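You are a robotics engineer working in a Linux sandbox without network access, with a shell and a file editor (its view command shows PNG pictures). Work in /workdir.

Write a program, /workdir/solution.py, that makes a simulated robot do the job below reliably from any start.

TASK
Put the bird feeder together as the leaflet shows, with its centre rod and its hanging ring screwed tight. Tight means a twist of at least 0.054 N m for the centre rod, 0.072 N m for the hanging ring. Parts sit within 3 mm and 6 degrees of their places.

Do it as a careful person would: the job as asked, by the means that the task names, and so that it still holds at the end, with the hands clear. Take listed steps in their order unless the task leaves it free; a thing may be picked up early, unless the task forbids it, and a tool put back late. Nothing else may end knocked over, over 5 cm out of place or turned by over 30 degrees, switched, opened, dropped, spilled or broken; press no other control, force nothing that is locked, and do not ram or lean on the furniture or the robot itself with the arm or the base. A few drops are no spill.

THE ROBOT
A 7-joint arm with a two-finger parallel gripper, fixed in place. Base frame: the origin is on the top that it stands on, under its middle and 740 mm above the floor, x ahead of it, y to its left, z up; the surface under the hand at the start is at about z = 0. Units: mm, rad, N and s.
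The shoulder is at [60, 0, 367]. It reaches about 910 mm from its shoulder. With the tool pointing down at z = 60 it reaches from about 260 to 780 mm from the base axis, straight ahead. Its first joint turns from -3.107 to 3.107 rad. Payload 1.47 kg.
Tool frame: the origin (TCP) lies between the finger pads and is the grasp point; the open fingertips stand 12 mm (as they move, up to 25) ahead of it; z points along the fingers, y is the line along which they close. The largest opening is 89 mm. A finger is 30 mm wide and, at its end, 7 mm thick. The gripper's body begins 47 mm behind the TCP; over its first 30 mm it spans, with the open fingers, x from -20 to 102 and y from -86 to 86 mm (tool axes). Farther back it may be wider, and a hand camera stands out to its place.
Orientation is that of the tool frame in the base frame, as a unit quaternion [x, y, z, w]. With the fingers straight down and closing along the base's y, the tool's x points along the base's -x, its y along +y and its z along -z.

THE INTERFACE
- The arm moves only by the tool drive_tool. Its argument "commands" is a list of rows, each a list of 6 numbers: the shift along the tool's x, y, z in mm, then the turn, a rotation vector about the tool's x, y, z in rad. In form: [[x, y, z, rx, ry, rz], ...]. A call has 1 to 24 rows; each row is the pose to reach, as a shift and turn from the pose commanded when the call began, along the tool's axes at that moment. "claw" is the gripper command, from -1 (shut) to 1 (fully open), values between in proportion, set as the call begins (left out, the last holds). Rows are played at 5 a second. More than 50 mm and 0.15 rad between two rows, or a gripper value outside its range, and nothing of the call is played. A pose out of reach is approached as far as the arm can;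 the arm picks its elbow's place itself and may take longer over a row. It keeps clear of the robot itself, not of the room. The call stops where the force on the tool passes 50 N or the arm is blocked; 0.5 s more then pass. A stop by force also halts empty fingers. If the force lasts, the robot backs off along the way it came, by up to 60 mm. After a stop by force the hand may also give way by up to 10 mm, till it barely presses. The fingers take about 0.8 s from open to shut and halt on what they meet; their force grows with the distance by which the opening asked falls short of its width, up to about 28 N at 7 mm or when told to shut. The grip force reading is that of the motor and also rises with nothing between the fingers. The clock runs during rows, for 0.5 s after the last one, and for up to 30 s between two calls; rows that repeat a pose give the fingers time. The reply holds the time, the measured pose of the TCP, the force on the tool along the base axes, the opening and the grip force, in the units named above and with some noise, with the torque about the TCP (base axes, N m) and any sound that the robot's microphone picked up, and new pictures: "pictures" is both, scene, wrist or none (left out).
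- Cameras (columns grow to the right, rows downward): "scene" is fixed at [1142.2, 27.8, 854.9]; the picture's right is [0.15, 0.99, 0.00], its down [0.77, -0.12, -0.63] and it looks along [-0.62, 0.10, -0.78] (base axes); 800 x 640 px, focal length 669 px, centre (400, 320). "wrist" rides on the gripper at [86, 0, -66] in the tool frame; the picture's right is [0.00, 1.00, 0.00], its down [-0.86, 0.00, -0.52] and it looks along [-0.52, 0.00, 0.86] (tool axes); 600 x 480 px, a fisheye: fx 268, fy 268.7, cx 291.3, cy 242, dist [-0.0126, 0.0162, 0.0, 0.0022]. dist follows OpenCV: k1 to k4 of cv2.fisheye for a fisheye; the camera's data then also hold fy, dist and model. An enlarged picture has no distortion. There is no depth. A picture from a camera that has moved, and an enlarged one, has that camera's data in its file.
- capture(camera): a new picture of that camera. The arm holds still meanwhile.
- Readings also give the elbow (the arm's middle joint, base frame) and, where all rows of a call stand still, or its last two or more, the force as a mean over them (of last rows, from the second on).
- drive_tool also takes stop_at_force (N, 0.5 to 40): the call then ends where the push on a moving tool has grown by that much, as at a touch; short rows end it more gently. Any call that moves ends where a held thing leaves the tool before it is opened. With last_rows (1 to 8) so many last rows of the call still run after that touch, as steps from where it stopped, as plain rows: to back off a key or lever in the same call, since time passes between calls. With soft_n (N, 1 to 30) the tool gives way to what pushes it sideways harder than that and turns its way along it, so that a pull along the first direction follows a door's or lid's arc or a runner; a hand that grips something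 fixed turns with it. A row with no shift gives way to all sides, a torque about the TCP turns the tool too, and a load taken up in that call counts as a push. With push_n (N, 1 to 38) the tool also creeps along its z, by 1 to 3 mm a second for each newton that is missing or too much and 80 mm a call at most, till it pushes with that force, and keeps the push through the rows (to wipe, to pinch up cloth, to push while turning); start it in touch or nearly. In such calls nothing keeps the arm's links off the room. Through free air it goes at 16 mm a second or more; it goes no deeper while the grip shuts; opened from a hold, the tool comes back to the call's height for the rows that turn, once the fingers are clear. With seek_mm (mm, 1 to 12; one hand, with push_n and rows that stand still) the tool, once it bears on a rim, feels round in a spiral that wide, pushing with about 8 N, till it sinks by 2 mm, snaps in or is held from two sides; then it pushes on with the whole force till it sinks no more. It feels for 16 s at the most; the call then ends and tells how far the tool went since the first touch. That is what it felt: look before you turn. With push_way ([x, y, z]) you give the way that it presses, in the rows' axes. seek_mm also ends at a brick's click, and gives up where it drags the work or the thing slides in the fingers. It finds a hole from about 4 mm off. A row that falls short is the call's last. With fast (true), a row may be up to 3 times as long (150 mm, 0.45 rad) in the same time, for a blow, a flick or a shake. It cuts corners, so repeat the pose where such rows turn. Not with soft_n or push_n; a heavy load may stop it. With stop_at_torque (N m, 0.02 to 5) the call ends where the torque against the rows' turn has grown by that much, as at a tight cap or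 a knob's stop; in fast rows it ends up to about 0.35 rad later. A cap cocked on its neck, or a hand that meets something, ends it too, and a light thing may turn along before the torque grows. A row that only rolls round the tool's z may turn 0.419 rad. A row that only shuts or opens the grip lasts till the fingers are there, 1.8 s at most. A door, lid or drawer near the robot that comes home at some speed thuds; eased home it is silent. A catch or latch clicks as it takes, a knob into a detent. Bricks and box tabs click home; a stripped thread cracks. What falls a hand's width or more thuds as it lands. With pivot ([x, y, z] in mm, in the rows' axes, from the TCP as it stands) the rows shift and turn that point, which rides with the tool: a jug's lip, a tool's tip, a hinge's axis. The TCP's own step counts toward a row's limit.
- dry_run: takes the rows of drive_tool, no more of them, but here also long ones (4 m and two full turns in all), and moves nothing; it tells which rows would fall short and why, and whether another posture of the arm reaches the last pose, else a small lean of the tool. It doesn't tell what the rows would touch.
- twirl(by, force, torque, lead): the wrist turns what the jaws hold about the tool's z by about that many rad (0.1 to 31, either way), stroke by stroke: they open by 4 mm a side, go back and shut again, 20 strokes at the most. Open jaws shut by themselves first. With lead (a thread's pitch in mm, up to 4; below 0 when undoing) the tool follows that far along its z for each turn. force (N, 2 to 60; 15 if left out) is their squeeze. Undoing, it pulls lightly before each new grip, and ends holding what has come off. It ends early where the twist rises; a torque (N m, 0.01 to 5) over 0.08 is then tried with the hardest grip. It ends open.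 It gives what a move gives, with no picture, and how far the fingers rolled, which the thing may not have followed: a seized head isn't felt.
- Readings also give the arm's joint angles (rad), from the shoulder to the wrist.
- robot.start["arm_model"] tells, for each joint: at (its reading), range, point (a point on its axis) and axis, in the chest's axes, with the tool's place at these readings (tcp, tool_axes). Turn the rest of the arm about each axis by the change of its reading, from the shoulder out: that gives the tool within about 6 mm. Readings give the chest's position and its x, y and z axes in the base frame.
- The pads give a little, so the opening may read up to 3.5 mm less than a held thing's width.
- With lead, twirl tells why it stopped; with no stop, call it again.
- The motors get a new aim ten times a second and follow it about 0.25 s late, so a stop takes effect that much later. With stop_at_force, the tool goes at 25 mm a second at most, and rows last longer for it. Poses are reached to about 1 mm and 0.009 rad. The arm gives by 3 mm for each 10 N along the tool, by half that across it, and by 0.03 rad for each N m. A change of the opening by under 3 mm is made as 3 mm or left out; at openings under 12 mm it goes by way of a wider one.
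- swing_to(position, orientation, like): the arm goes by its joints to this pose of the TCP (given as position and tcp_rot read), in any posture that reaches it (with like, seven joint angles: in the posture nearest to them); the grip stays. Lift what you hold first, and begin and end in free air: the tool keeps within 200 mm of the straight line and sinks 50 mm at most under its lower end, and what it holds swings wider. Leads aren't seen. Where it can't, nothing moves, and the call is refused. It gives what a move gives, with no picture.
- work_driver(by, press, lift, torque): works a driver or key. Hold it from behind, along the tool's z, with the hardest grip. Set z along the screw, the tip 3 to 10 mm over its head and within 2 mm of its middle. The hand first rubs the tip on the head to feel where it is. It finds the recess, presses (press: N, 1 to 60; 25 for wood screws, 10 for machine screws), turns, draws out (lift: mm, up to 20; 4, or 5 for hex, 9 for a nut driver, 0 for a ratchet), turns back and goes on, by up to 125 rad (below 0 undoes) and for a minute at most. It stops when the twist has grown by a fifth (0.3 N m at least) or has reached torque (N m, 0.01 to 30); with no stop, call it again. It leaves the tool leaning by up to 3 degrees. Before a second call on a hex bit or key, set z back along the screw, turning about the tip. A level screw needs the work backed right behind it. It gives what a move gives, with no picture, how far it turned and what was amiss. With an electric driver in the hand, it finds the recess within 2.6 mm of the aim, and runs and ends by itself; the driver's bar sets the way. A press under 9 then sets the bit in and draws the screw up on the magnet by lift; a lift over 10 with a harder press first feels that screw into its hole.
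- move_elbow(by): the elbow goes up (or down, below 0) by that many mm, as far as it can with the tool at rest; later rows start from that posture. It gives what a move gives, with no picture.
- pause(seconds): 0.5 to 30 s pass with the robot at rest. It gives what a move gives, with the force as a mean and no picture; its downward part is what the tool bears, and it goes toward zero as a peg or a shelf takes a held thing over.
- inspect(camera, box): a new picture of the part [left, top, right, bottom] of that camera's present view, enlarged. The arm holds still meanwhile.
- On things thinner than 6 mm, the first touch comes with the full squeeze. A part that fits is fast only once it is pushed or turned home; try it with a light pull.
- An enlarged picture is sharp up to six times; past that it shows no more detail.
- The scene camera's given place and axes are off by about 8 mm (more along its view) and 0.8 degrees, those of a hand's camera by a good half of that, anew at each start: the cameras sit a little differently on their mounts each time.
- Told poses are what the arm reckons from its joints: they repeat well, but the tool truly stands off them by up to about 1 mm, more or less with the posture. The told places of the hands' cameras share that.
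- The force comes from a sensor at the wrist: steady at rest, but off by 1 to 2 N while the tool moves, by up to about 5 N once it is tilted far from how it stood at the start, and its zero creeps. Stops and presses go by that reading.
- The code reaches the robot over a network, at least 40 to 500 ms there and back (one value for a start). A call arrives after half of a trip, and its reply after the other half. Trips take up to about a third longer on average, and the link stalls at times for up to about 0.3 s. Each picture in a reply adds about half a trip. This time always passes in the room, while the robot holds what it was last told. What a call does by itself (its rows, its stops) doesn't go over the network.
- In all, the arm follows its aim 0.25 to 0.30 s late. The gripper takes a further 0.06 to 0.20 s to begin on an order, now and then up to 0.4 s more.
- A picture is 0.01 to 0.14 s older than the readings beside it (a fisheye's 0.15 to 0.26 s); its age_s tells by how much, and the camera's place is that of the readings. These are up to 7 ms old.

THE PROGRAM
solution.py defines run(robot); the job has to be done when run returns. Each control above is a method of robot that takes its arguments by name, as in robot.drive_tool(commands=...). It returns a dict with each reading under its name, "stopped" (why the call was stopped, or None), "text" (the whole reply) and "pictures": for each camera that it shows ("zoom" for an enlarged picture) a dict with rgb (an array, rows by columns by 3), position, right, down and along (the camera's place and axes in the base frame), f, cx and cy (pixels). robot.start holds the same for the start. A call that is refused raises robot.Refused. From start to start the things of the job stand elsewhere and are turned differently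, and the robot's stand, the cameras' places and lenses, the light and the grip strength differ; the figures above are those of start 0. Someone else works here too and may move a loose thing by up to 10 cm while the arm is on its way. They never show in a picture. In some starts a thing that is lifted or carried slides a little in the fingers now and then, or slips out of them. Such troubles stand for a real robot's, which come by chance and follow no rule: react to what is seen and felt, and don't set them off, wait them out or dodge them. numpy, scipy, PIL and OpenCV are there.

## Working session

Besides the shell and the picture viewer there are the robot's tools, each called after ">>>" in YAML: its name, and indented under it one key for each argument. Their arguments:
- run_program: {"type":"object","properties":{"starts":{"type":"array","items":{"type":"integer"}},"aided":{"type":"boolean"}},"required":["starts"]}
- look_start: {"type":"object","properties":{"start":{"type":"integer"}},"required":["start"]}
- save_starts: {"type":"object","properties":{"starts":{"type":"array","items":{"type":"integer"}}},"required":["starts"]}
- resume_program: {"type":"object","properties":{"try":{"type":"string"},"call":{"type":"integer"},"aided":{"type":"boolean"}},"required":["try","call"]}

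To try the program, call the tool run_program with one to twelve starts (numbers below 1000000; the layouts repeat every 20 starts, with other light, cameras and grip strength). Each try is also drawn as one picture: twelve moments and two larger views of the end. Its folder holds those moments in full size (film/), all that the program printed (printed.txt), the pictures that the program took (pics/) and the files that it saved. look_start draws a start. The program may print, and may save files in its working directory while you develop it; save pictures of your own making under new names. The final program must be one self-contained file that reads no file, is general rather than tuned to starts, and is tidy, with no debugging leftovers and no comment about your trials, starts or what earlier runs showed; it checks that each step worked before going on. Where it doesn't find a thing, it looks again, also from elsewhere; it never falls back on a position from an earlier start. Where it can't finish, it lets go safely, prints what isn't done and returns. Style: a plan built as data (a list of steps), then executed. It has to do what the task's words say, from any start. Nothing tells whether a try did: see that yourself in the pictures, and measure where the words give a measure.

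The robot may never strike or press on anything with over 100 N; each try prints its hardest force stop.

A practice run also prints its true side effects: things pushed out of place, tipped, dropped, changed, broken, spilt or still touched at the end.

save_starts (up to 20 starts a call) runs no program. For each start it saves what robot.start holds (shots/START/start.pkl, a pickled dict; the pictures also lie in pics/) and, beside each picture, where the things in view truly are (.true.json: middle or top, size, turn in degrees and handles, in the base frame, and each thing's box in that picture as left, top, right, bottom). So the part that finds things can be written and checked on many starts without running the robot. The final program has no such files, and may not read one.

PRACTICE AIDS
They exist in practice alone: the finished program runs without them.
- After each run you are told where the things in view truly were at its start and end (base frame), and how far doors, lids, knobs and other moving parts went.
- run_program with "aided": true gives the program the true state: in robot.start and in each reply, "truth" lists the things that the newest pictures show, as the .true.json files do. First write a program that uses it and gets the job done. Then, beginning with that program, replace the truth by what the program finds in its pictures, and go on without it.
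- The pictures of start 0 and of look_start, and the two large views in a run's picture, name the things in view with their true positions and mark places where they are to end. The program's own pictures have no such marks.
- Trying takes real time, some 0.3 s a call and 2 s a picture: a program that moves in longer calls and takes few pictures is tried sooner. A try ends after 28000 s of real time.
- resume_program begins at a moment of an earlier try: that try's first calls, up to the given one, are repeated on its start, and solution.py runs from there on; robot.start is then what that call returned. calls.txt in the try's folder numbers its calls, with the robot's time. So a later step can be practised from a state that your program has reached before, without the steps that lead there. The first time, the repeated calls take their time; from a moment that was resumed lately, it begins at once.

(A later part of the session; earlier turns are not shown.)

>>> run_program:
  starts: [80,90,93,96,82,83]

```text
start 80: the program ran to its end; ended at 501 s after 250 calls; force stops 0; side effects: none; picture: runs/027_start80/film.png
truly, at the start (base frame, mm): feeder base middle [503.0, 42.0, 13.0], turned 139.0 degrees; seed cone middle [729.0, -30.0, 21.0], turned 133.0 degrees; grooved post middle [431.0, 255.0, 54.0], turned 135.0 degrees; clear pane middle [160.0, 221.0, 44.0], turned 135.0 degrees; perch middle [258.0, 124.0, 25.0], turned 135.0 degrees; grooved post middle [397.0, 289.0, 54.0], turned 135.0 degrees; clear pane middle [194.0, 255.0, 44.0], turned 135.0 degrees; perch middle [291.0, 157.0, 25.0], turned 135.0 degrees; grooved post middle [363.0, 323.0, 54.0], turned 135.0 degrees; clear pane middle [227.0, 288.0, 44.0],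 turned 135.0 degrees; perch middle [325.0, 190.0, 25.0], turned 135.0 degrees; grooved post middle [329.0, 356.0, 54.0], turned 135.0 degrees; clear pane middle [260.0, 321.0, 44.0], turned 135.0 degrees; perch middle [358.0, 224.0, 25.0], turned 135.0 degrees; top frame middle [815.0, -130.0, 16.0], turned 133.0 degrees; copper roof middle [640.0, -154.0, 24.0], turned 133.0 degrees
truly, at the end (base frame, mm): feeder base middle [504.0, 41.0, 13.0], turned 138.0 degrees; seed cone middle [504.0, 42.0, 25.0], turned 47.0 degrees; grooved post middle [501.0, 98.0, 58.0], turned 138.0 degrees; clear pane middle [160.0, 221.0, 44.0], turned 135.0 degrees; perch middle [258.0, 124.0, 25.0], turned 135.0 degrees; grooved post middle [508.0, -15.0, 58.0], turned 48.0 degrees; clear pane middle [194.0, 255.0, 44.0], turned 135.0 degrees; perch middle [291.0, 157.0, 25.0], turned 135.0 degrees; grooved post middle [448.0, 38.0, 58.0], turned 138.0 degrees; clear pane middle [227.0, 288.0, 44.0], turned 135.0 degrees; perch middle [325.0, 190.0, 25.0], turned 135.0 degrees; grooved post middle [561.0, 44.0, 58.0], turned 138.0 degrees; clear pane middle [475.0, 68.0, 66.0], turned 48.0 degrees; perch middle [358.0, 224.0, 25.0], turned 135.0 degrees; top frame middle [815.0, -130.0, 16.0], turned 133.0 degrees; copper roof middle [640.0, -154.0, 24.0], turned 133.0 degrees
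== survey call 26 real 92
== rod 1 call 100 real 400
== cone call 125 real 525
== post 1 call 144 real 605
== post 2 call 164 real 684
== post 3 call 187 real 765
== post 4 call 207 real 853
pane 1: dropped on purpose
== pane 1 call 250 real 1066
calls 250 pictures 61 real 1066 s cpu 102 s MB 370

start 90: the program ran to its end; ended at 578 s after 264 calls; force stops 0; side effects: none; picture: runs/027_start90/film.png
truly, at the start (base frame, mm): feeder base middle [558.0, 88.0, 13.0], turned 130.0 degrees; seed cone middle [800.0, 39.0, 21.0], turned 134.0 degrees; grooved post middle [500.0, 326.0, 54.0], turned 134.0 degrees; clear pane middle [228.0, 298.0, 44.0], turned 134.0 degrees; perch middle [324.0, 198.0, 25.0], turned 134.0 degrees; grooved post middle [466.0, 361.0, 54.0], turned 134.0 degrees; clear pane middle [262.0, 330.0, 44.0], turned 134.0 degrees; perch middle [358.0, 231.0, 25.0], turned 134.0 degrees; grooved post middle [433.0, 395.0, 54.0], turned 134.0 degrees; clear pane middle [296.0, 363.0, 44.0], turned 134.0 degrees; perch middle [392.0, 264.0, 25.0], turned 134.0 degrees; grooved post middle [400.0, 430.0, 54.0], turned 134.0 degrees; clear pane middle [330.0, 396.0, 44.0], turned 134.0 degrees; perch middle [449.0, 435.0, 25.0], turned -40.0 degrees; top frame middle [888.0, -59.0, 16.0], turned 134.0 degrees; copper roof middle [713.0, -87.0, 24.0], turned 134.0 degrees
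truly, at the end (base frame, mm): feeder base middle [558.0, 89.0, 13.0], turned 127.0 degrees; seed cone middle [558.0, 88.0, 25.0], turned -64.0 degrees; grooved post middle [566.0, 145.0, 58.0], turned 127.0 degrees; clear pane middle [533.0, 121.0, 66.0], turned 36.0 degrees; perch middle [324.0, 199.0, 25.0], turned 134.0 degrees; grooved post middle [549.0, 33.0, 58.0], turned 127.0 degrees; clear pane middle [262.0, 330.0, 44.0], turned 134.0 degrees; perch middle [358.0, 231.0, 25.0], turned 134.0 degrees; grooved post middle [502.0, 97.0, 58.0], turned 127.0 degrees; clear pane middle [296.0, 363.0, 44.0], turned 134.0 degrees; perch middle [392.0, 264.0, 25.0], turned 134.0 degrees; grooved post middle [614.0, 80.0, 58.0], turned 127.0 degrees; clear pane middle [336.0, 408.0, 17.0], turned 135.0 degrees; perch middle [449.0, 435.0, 25.0], turned -40.0 degrees; top frame middle [888.0, -59.0, 16.0], turned 134.0 degrees; copper roof middle [713.0, -87.0, 24.0], turned 134.0 degrees
== survey call 26 real 120
== rod 1 call 103 real 436
== cone call 128 real 573
== post 1 call 147 real 650
== post 2 call 169 real 734
== post 3 call 190 real 819
== post 4 call 210 real 913
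pane 1: dropped on purpose
pane 1: no grip is in reach
== pane 1 call 263 real 1242
calls 263 pictures 64 real 1242 s cpu 158 s MB 328

start 93: the program ran to its end; ended at 681 s after 282 calls; force stops 0; side effects: none; picture: runs/027_start93/film.png
truly, at the start (base frame, mm): feeder base middle [412.0, 70.0, 13.0], turned 43.0 degrees; seed cone middle [383.0, -154.0, 21.0], turned 48.0 degrees; grooved post middle [682.0, 133.0, 54.0], turned 48.0 degrees; clear pane middle [636.0, 401.0, 44.0], turned 48.0 degrees; perch middle [543.0, 299.0, 25.0], turned 48.0 degrees; grooved post middle [715.0, 168.0, 54.0], turned 48.0 degrees; clear pane middle [671.0, 370.0, 44.0], turned 48.0 degrees; perch middle [578.0, 268.0, 25.0], turned 48.0 degrees; grooved post middle [747.0, 203.0, 54.0], turned 48.0 degrees; clear pane middle [706.0, 338.0, 44.0], turned 48.0 degrees; perch middle [613.0, 236.0, 25.0], turned 48.0 degrees; grooved post middle [779.0, 239.0, 54.0], turned 48.0 degrees; clear pane middle [741.0, 307.0, 44.0], turned 48.0 degrees; perch middle [527.0, 321.0, 25.0], turned 47.0 degrees; top frame middle [290.0, -248.0, 16.0], turned 48.0 degrees; copper roof middle [252.0, -75.0, 24.0], turned 48.0 degrees
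truly, at the end (base frame, mm): feeder base middle [412.0, 70.0, 13.0], turned 43.0 degrees; seed cone middle [413.0, 70.0, 25.0], turned 85.0 degrees; grooved post middle [415.0, 127.0, 58.0], turned 43.0 degrees; clear pane middle [385.0, 100.0, 66.0], turned 43.0 degrees; perch middle [543.0, 299.0, 25.0], turned 48.0 degrees; grooved post middle [410.0, 14.0, 58.0], turned 43.0 degrees; clear pane middle [671.0, 370.0, 44.0], turned 48.0 degrees; perch middle [578.0, 268.0, 25.0], turned 48.0 degrees; grooved post middle [356.0, 73.0, 58.0], turned 43.0 degrees; clear pane middle [706.0, 338.0, 44.0], turned 48.0 degrees; perch middle [613.0, 236.0, 25.0], turned 48.0 degrees; grooved post middle [469.0, 68.0, 58.0], turned 134.0 degrees; clear pane middle [752.0, 298.0, 17.0], turned 48.0 degrees; perch middle [527.0, 321.0, 25.0], turned 47.0 degrees; top frame middle [290.0, -248.0, 16.0], turned 48.0 degrees; copper roof middle [252.0, -75.0, 24.0], turned 48.0 degrees
== survey call 26 real 115
== rod 1 call 101 real 450
== cone call 126 real 595
== post 1 call 145 real 678
== post 2 call 164 real 757
== post 3 call 184 real 851
== post 4 call 205 real 953
pane 1: dropped on purpose
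pane 1: no grip is in reach
== pane 1 call 282 real 1450
calls 282 pictures 71 real 1450 s cpu 181 s MB 365

start 96: the program ran to its end; ended at 580 s after 256 calls; force stops 1, the hardest at 52 N; side effects: bf rod is still touched; picture: runs/027_start96/film.png
truly, at the start (base frame, mm): feeder base middle [505.0, 18.0, 13.0], turned 151.0 degrees; seed cone middle [730.0, -27.0, 21.0], turned 135.0 degrees; grooved post middle [431.0, 255.0, 54.0], turned 135.0 degrees; clear pane middle [160.0, 221.0, 44.0], turned 135.0 degrees; perch middle [258.0, 124.0, 25.0], turned 135.0 degrees; grooved post middle [397.0, 289.0, 54.0], turned 135.0 degrees; clear pane middle [194.0, 255.0, 44.0], turned 135.0 degrees; perch middle [194.0, 112.0, 21.0], turned -33.0 degrees; grooved post middle [363.0, 323.0, 54.0], turned 135.0 degrees; clear pane middle [227.0, 288.0, 44.0], turned 135.0 degrees; perch middle [325.0, 190.0, 25.0], turned 135.0 degrees; grooved post middle [329.0, 356.0, 54.0], turned 135.0 degrees; clear pane middle [260.0, 321.0, 44.0], turned 135.0 degrees; perch middle [358.0, 224.0, 25.0], turned 135.0 degrees; top frame middle [821.0, -123.0, 16.0], turned 135.0 degrees; copper roof middle [646.0, -155.0, 24.0], turned 135.0 degrees
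truly, at the end (base frame, mm): feeder base middle [505.0, 18.0, 13.0], turned 152.0 degrees; seed cone middle [730.0, -27.0, 21.0], turned 135.0 degrees; grooved post middle [431.0, 255.0, 54.0], turned 135.0 degrees; clear pane middle [160.0, 221.0, 44.0], turned 135.0 degrees; perch middle [258.0, 124.0, 25.0], turned 135.0 degrees; grooved post middle [397.0, 289.0, 54.0], turned 135.0 degrees; clear pane middle [194.0, 255.0, 44.0], turned 135.0 degrees; perch middle [194.0, 112.0, 21.0], turned -33.0 degrees; grooved post middle [363.0, 323.0, 54.0], turned 135.0 degrees; clear pane middle [227.0, 288.0, 44.0], turned 135.0 degrees; perch middle [290.0, 175.0, 20.0], turned 134.0 degrees; grooved post middle [329.0, 357.0, 54.0], turned 135.0 degrees; clear pane middle [260.0, 321.0, 44.0], turned 135.0 degrees; perch middle [358.0, 225.0, 25.0], turned 135.0 degrees; top frame middle [821.0, -123.0, 16.0], turned 135.0 degrees; copper roof middle [646.0, -155.0, 24.0], turned 135.0 degrees
== survey call 26 real 157
rod 1: the part does not go in
rod 1: the part does not go in
rod 1: the part does not go in
rod 1: the arm stopped on its way: None
rod 1: the arm stopped on its way: None
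rod 1: the arm stopped on its way: None
rod 1: the arm stopped on its way: None
rod 1: the part was set down
rod 1: nothing bears the part in its place
rod 1: nothing bears the part in its place
rod 1: nothing bears the part in its place
rod 1: the part and its place do not keep still
rod 1: nothing bears the part in its place
Traceback (most recent call last):
  File "solution.py", line 2195, in run
    (dev_main if 'dev_main' in globals() else _run)(_Robot(robot))
    ~~~~~~~~~~~~~~~~~~~~~~~~~~~~~~~~~~~~~~~~~~~~~~~^^^^^^^^^^^^^^^
  File "solution.py", line 2219, in dev_main
    job.fit(step); _save(job, step.name)
    ~~~~~~~^^^^^^
  File "solution.py", line 2123, in fit
    raise Trouble(f"the {name} could not be fitted")
<run_path>.Trouble: the rod 1 could not be fitted
calls 256 pictures 60 real 1438 s cpu 293 s MB 360

start 82: the simulator could not run this start; take another

start 83: the program ran to its end; ended at 570 s after 262 calls; force stops 0; side effects: none; picture: runs/027_start83/film.png
truly, at the start (base frame, mm): feeder base middle [571.0, 108.0, 13.0], turned 132.0 degrees; seed cone middle [801.0, 42.0, 21.0], turned 128.0 degrees; grooved post middle [502.0, 325.0, 54.0], turned 135.0 degrees; clear pane middle [231.0, 292.0, 44.0], turned 135.0 degrees; perch middle [329.0, 195.0, 25.0], turned 135.0 degrees; grooved post middle [468.0, 359.0, 54.0], turned 135.0 degrees; clear pane middle [264.0, 325.0, 44.0], turned 135.0 degrees; perch middle [362.0, 228.0, 25.0], turned 135.0 degrees; grooved post middle [434.0, 393.0, 54.0], turned 135.0 degrees; clear pane middle [298.0, 359.0, 44.0], turned 135.0 degrees; perch middle [395.0, 261.0, 25.0], turned 135.0 degrees; grooved post middle [400.0, 427.0, 54.0], turned 135.0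 degrees; clear pane middle [331.0, 392.0, 44.0], turned 135.0 degrees; perch middle [428.0, 294.0, 25.0], turned 135.0 degrees; top frame middle [878.0, -65.0, 16.0], turned 128.0 degrees; copper roof middle [701.0, -74.0, 24.0], turned 128.0 degrees
truly, at the end (base frame, mm): feeder base middle [572.0, 107.0, 13.0], turned 131.0 degrees; seed cone middle [571.0, 107.0, 25.0], turned -25.0 degrees; grooved post middle [575.0, 164.0, 58.0], turned 132.0 degrees; clear pane middle [546.0, 137.0, 66.0], turned 42.0 degrees; perch middle [329.0, 195.0, 25.0], turned 135.0 degrees; grooved post middle [568.0, 51.0, 58.0], turned 132.0 degrees; clear pane middle [264.0, 325.0, 44.0], turned 135.0 degrees; perch middle [362.0, 228.0, 25.0], turned 135.0 degrees; grooved post middle [515.0, 111.0, 58.0], turned 131.0 degrees; clear pane middle [298.0, 359.0, 44.0], turned 135.0 degrees; perch middle [395.0, 261.0, 25.0], turned 135.0 degrees; grooved post middle [628.0, 104.0, 58.0], turned 131.0 degrees; clear pane middle [342.0, 400.0, 17.0], turned 134.0 degrees; perch middle [429.0, 294.0, 25.0], turned 135.0 degrees; top frame middle [878.0, -65.0, 16.0], turned 128.0 degrees; copper roof middle [701.0, -74.0, 24.0], turned 128.0 degrees
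== survey call 26 real 108
== rod 1 call 99 real 407
== cone call 125 real 550
== post 1 call 146 real 631
== post 2 call 166 real 718
== post 3 call 188 real 809
== post 4 call 208 real 905
pane 1: dropped on purpose
pane 1: no grip is in reach
== pane 1 call 261 real 1261
calls 261 pictures 64 real 1261 s cpu 158 s MB 344
```

```bash
cd /workdir; f=runs/027_start96; grep -v "loose\|merits" $f/dbg.log | sed -n 1,75p | cut -c1-170
```

```text
#2 p1 recognise 0.88 [505.6   32.4    0.   -29.34   0.  ] ['0.75', '0.91', '0.68']
#5 p2 base view 0.75 [502.67  15.93   2.72 -28.96   0.41]
#8 p3 base view 0.92 [502.62  18.81   2.22 -28.85   0.37]
#11 p4 base view 0.89 [506.38  20.47   2.47 -28.89   0.4 ]
#14 p5 base view 0.92 [508.34  16.65   2.52 -29.06   0.34]
#14 p5 calibrated [0.78 0.9  0.91 0.92] [505.46  17.57   0.32 -28.57   0.  ]
#20 p7 relocate rack 0.78 [431.93 255.58   0.55 135.11   0.05]
#20 p7 survey rack [431.93 255.58   0.   135.11   0.  ] lost ['perch 3', 'pane 4']
#20 p7 spot perch 3 0.85 [195.42 110.7    0.   147.1    0.  ]
#20 p7 spot pane 4 0.70 [161.4  221.38   3.2  134.56   0.21]
#26 p9 relocate tray 1.00 [ 719.79 -140.26    0.75  135.64    0.06]
#26 p9 survey tray [ 719.79 -140.26    0.    135.64    0.  ] lost ['ring', 'washer', 'roof', 'frame', 'cone']
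#26 p9 spot ring 0.69 [ 707.72 -271.84    4.    139.1     0.  ]
#26 p9 spot washer 0.88 [ 763.38 -195.63    4.     -9.28    0.  ]
#26 p9 spot roof 0.82 [ 647.53 -155.68    4.     -0.42    0.  ]
#26 p9 spot frame 0.90 [ 821.9  -123.4     4.     45.66    0.  ]
#26 p9 spot cone 0.93 [730.04 -26.83   4.   -17.84   0.  ]
#26 p9 !! == survey call 26 real 157
#26 p9 plan rod 1 final grip 0 [294.83 392.13 151.85  60.11]
#30 p10 confirm rod 1 0.96 [-0.57 -0.08  0.    3.78]
#33 p10 gap 9.6 [-0.1 -0.4  0.1]
#40 p12 follow base 0.85 [ 0.22 -0.04  0.63  0.28]
#41 p13 side view 0.89 [0.99 1.09 1.31] [-7.27 -0.39  2.72]
#41 p13 load 0.86 [-0.37 -4.31 -0.04] [ 0.09  0.   -0.95] ['0.85/81', '0.86/69']
#43 p13 lower [ 2.48  0.97 28.18] [-2.9 -1.5  2.4]
#45 p13 lower [ 1.87 -0.38 28.28] [-0.1 -0.2  0.8]
#47 p13 lower [ 0.94 -0.95 28.38] [0.1 0.  0.3]
#49 p13 lower [ 0.04 -0.42 28.48] [-0.1 -0.3  0.3]
#51 p13 lower [ 0.84 -1.02 28.68] [ 0.  -0.2  0.7]
#53 p13 lower [ 1.94 -0.12 28.58] [ 0.1 -0.2  0.5]
#55 p13 lower [ 0.84  0.68 28.48] [ 0.  -0.5  0.6]
#57 p13 lower [-1.98 -0.63 28.68] [0.5 0.2 0.1]
#59 p13 lower [-0.3  -1.8  28.58] [0.2 0.1 0.1]
#61 p13 lower [-0.14 -2.79 28.78] [0.2 0.2 0.4]
#63 p13 lower [ 1.14 -2.31 28.58] [0.  0.3 0.3]
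#65 p13 lower [ 2.5  -0.8  28.68] [0.1 0.4 0. ]
#67 p13 lower [ 1.24  0.49 28.88] [ 0.5 -0.3  0. ]
#69 p13 lower [-0.05  0.77 28.68] [ 0.2 -0.3  0.4]
#71 p13 lower [-1.34  0.89 28.78] [ 0.3 -0.7  0.6]
#71 p13 !! rod 1: the part does not go in
#75 p15 follow base 0.83 [-0.28 -0.26  0.24  0.28]
#76 p16 side view 0.89 [0.82 1.07 1.37] [-2.92  2.85  2.77]
#76 p16 load 0.86 [ 0.1  -0.04  0.09] [ 0.05 -0.   -0.04] ['0.83/78', '0.89/61']
#78 p16 lower [16.34  0.81 28.59] [-0.2  0.   1.8]
#80 p16 lower [ 3.35  0.02 28.9 ] [-0.4  0.   0.8]
#82 p16 lower [ 1.29  0.54 28.8 ] [ 0.  -0.4  0.7]
#84 p16 lower [ 0.5  -0.49 29.  ] [-0.2 -0.2  0.4]
#86 p16 lower [ 0.98 -1.   29.  ] [-0.4 -0.1  0.4]
#88 p16 lower [ 1.67 -0.59 29.1 ] [0.2 0.1 0.1]
#90 p16 lower [ 0.77  0.57 29.1 ] [0.4 0.1 0.1]
#92 p16 lower [-0.44 -0.32 29.4 ] [ 0.  -0.3  0.6]
#94 p16 lower [ 0.06 -1.52 28.9 ] [-0.3  0.   0.4]
#96 p16 lower [ 0.1 -2.1 29.2] [-0.1  0.3  0.4]
#98 p16 lower [ 1.48 -1.9  29.1 ] [ 0.4  0.6 -0.3]
#100 p16 lower [ 2.08 -0.8  29.3 ] [-0.1 -0.1  0.2]
#102 p16 lower [ 1.22  1.17 29.2 ] [ 0.  -0.2  0.2]
#104 p16 lower [ 0.12  1.18 29.2 ] [-0.1 -0.3  0.4]
#106 p16 lower [ 0.24  1.47 29.3 ] [ 0.4 -0.3 -0.1]
#106 p16 !! rod 1: the part does not go in
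#110 p18 follow base 0.84 [-0.15  0.29  0.12  0.02]
#111 p19 side view 0.91 [0.46 1.14 1.26] [-2.94  2.58  3.27]
#111 p19 load 0.86 [-1.21 -0.26  0.19] [-0.31  0.12 -0.85] ['0.85/77', '0.87/59']
#113 p19 lower [16.22  1.35 28.96] [-0.4 -0.6  1.4]
#115 p19 lower [ 2.46  0.72 29.42] [ 0.2 -0.4 -0.1]
#117 p19 lower [ 2.54  0.1  29.42] [ 0.1 -0.5  0.1]
#119 p19 lower [-0.21 -0.1  29.53] [-0.3 -0.4  0. ]
#121 p19 lower [ 1.37 -0.7  29.63] [ 0.4 -0.4  0. ]
#123 p19 lower [ 2.56  0.1  29.52] [ 0.6 -0.2  0. ]
#125 p19 lower [ 1.56  0.5  29.42] [ 0.3 -0.7  0.7]
#127 p19 lower [-0.94  0.5  29.42] [ 0.2 -0.2  0.5]
#129 p19 lower [-1.21 -0.7  29.63] [-0.6  0.1  0.6]
#131 p19 lower [-0.21 -1.4  29.43] [-0.5 -0.3  0.5]
#133 p19 lower [ 3.25 -1.21 29.52] [0.  0.3 0.1]
#135 p19 lower [ 2.3  -0.16 29.53] [-0.4 -0.2  0.3]
#137 p19 lower [ 2.2   0.64 29.53] [-0.3 -0.6  0. ]
```

```bash
cd /workdir; ls; ls runs | tail -20; wc -l src/*.py
```

```text
b
build.sh
dev
pics
runs
shots
solution.py
src
src_v2
src_v3
src_v4
src_v5
src_v6
start0
025_start51
025_start52
025_start58
026_start60
026_start61
026_start62
026_start63
026_start68
026_start69
026_start70
026_start71
026_start73
026_start76
026_start77
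026_start79
027_start80
027_start83
027_start90
027_start93
027_start96
   297 src/a_geom.py
   337 src/b_shapes.py
   369 src/c_vision.py
   318 src/d_arm.py
   356 src/e_sight.py
   150 src/f_planner.py
   308 src/g_job.py
    15 src/z_run.py
  2150 total
```

```bash
cd /workdir; ls runs/027_start96; sed -n 60,140p runs/027_start96/dbg.log | cut -c1-220
```

```text
calls.log
calls.txt
dbg.log
film
film.png
log.pkl
log.stream
pics
printed.txt
solution.py
state_survey.pkl
#80 p16 lower [ 3.35  0.02 28.9 ] [-0.4  0.   0.8]
#82 p16 lower [ 1.29  0.54 28.8 ] [ 0.  -0.4  0.7]
#84 p16 lower [ 0.5  -0.49 29.  ] [-0.2 -0.2  0.4]
#86 p16 lower [ 0.98 -1.   29.  ] [-0.4 -0.1  0.4]
#88 p16 lower [ 1.67 -0.59 29.1 ] [0.2 0.1 0.1]
#90 p16 lower [ 0.77  0.57 29.1 ] [0.4 0.1 0.1]
#92 p16 lower [-0.44 -0.32 29.4 ] [ 0.  -0.3  0.6]
#94 p16 lower [ 0.06 -1.52 28.9 ] [-0.3  0.   0.4]
#96 p16 lower [ 0.1 -2.1 29.2] [-0.1  0.3  0.4]
#98 p16 lower [ 1.48 -1.9  29.1 ] [ 0.4  0.6 -0.3]
#100 p16 lower [ 2.08 -0.8  29.3 ] [-0.1 -0.1  0.2]
#102 p16 lower [ 1.22  1.17 29.2 ] [ 0.  -0.2  0.2]
#104 p16 lower [ 0.12  1.18 29.2 ] [-0.1 -0.3  0.4]
#106 p16 lower [ 0.24  1.47 29.3 ] [ 0.4 -0.3 -0.1]
#106 p16 !! rod 1: the part does not go in
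#110 p18 follow base 0.84 [-0.15  0.29  0.12  0.02]
#111 p19 side view 0.91 [0.46 1.14 1.26] [-2.94  2.58  3.27]
#111 p19 merits [[17.0, 9.0], [19.0, 13.0], [14.0, 12.0], [1.0, 10.0], [11.0, 11.0], [9.0, 13.0], [9.0, 9.0], [5.0, 13.0], [13.0, 11.0], [12.0, 8.0], [20.0, 13.0], [14.0, 13.0], [9.0, 13.0], [9.0, 10.0], [-1.0, 12.0]] [ 
#111 p19 load 0.86 [-1.21 -0.26  0.19] [-0.31  0.12 -0.85] ['0.85/77', '0.87/59']
#113 p19 lower [16.22  1.35 28.96] [-0.4 -0.6  1.4]
#115 p19 lower [ 2.46  0.72 29.42] [ 0.2 -0.4 -0.1]
#117 p19 lower [ 2.54  0.1  29.42] [ 0.1 -0.5  0.1]
#119 p19 lower [-0.21 -0.1  29.53] [-0.3 -0.4  0. ]
#121 p19 lower [ 1.37 -0.7  29.63] [ 0.4 -0.4  0. ]
#123 p19 lower [ 2.56  0.1  29.52] [ 0.6 -0.2  0. ]
#125 p19 lower [ 1.56  0.5  29.42] [ 0.3 -0.7  0.7]
#127 p19 lower [-0.94  0.5  29.42] [ 0.2 -0.2  0.5]
#129 p19 lower [-1.21 -0.7  29.63] [-0.6  0.1  0.6]
#131 p19 lower [-0.21 -1.4  29.43] [-0.5 -0.3  0.5]
#133 p19 lower [ 3.25 -1.21 29.52] [0.  0.3 0.1]
#135 p19 lower [ 2.3  -0.16 29.53] [-0.4 -0.2  0.3]
#137 p19 lower [ 2.2   0.64 29.53] [-0.3 -0.6  0. ]
#139 p19 lower [ 1.44  1.8  29.72] [ 0.1 -0.3  0.3]
#141 p19 lower [ 0.28  0.71 29.53] [ 0.2 -0.6  0.2]
#141 p19 !! rod 1: the part does not go in
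#141 p19 replan (False, 'rack')
#143 p19 !! rod 1: the arm stopped on its way: None
#144 p19 !! rod 1: the arm stopped on its way: None
#145 p19 !! rod 1: the arm stopped on its way: None
#146 p19 !! rod 1: the arm stopped on its way: None
#153 p19 !! rod 1: the part was set down
#159 p21 follow base 0.78 [ 0.33 -0.51  0.07 -0.07]
#159 p21 follow rack 0.77 [-0.64 -0.12  1.27  0.12]
#159 p21 above rod 1 0.34 [-0.34  0.24 -0.01] 0.26 2.1
#159 p21   loose 0.25 [430.16 282.55   4.    14.03   0.  ] True
#159 p21   loose 0.33 [338.61 382.02 -13.66  43.43  78.01] True
#159 p21   loose 0.36 [ 461.77  262.17  -14.16 -133.42   78.99] True
#159 p21   loose 0.29 [306.88 408.05   5.28  44.83  85.65] True
#159 p21 spot rod 1 0.36 [ 461.77  262.17  -14.16 -133.42   78.99]
#165 p23 follow rack 0.77 [0.09 0.15 0.93 0.01]
#165 p23 above rod 1 0.00 [0. 0. 0.] 0.00 2.0
#165 p23   loose 0.31 [340.13 267.37   4.    10.57   0.  ] True
#165 p23   loose 0.31 [377.61 235.19   4.     6.49   0.  ] True
#165 p23   loose 0.29 [ 343.47  135.64    4.29 -131.11   88.87] True
#165 p23   loose 0.49 [ 488.61  346.74    0.31 -134.     88.42] True
#165 p23   loose 0.42 [ 290.08  195.37    0.89 -128.81   89.55] True
#165 p23 spot rod 1 0.49 [ 488.61  346.74    0.31 -134.     88.42]
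#171 p25 follow base 0.74 [-0.34  0.35  0.07  0.04]
#171 p25 above rod 1 0.24 [-0.15  0.51  0.09] 0.31 4.6
#171 p25   loose 0.25 [499.25 136.62   0.     1.94   0.  ] True
#171 p25   loose 0.18 [588.7   77.3    0.    -7.79   0.  ] True
#171 p25   loose 0.22 [598.03  -0.76   8.    11.87   0.  ] True
#171 p25   loose 0.44 [295.32  62.7   -0.02 134.9   89.63] True
#171 p25   loose 0.70 [322.48 189.71  26.37  74.04  97.54] True
#171 p25   loose 0.45 [665.15  -0.29   2.99 -44.28  90.01] True
#171 p25 spot rod 1 0.70 [322.48 189.71  26.37  74.04  97.54]
#181 p28 study rod 1 0.85 [319.25 191.09  26.81  73.88  97.63] [395.67 171.87  16.25]
#181 p28 study rod 1 0.60 [ 451.    159.58   12.9  -100.77   92.97] [373.   174.41   8.78]
#181 p28 study rod 1 0.85 [319.26 191.06  26.79  68.99  97.62] [395.68 171.86  16.25]
#181 p28 study rod 1 0.85 [319.25 191.07  26.76  77.79  97.62] [395.67 171.86  16.21]
#181 p28 study rod 1 0.82 [ 308.6   193.76   28.44 -105.87   97.6 ] [385.03 174.57  17.92]
#181 p28 study rod 1 0.85 [319.27 191.07  26.75  74.3   97.63] [395.69 171.86  16.2 ]
#181 p28 study rod 1 0.85 [321.11 190.61  26.6   73.81  97.62] [397.53 171.4   16.05]
#181 p28 plan rod 1 final grip 12 [431.12 169.06  33.48 148.97]
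#186 p29 confirm rod 1 0.76 [-0.12 -0.07  0.02 -0.03]
#189 p29 gap 9.9 [0.  0.2 0.1]
#196 p31 follow base 0.87 [-0.45  0.97  0.04 -0.17]
#197 p32 side view 0.80 [-0.03  1.42  1.38] [-1.42  0.39 -0.32]
#197 p32 merits [[6.0, -5.0], [17.0, -16.0], [6.0, -4.0], [3.0, -13.0], [2.0, 0.0], [-1.0, -15.0], [-0.0, 0.0], [0.0, -23.0], [7.0, 0.0], [4.0, 0.0], [16.0, -13.0], [-1.0, 0.0], [12.0, -13.0], [0.0, 0.0], [5.0, -15.0]] [
#197 p32 load 0.72 [-0.15  0.17  0.08] [-0.02  0.02 -0.57] ['0.75/122', '0.00/5']
#199 p32 lower [-0.45 -0.61 -6.24] [-0.2 -1.  19.7]
```

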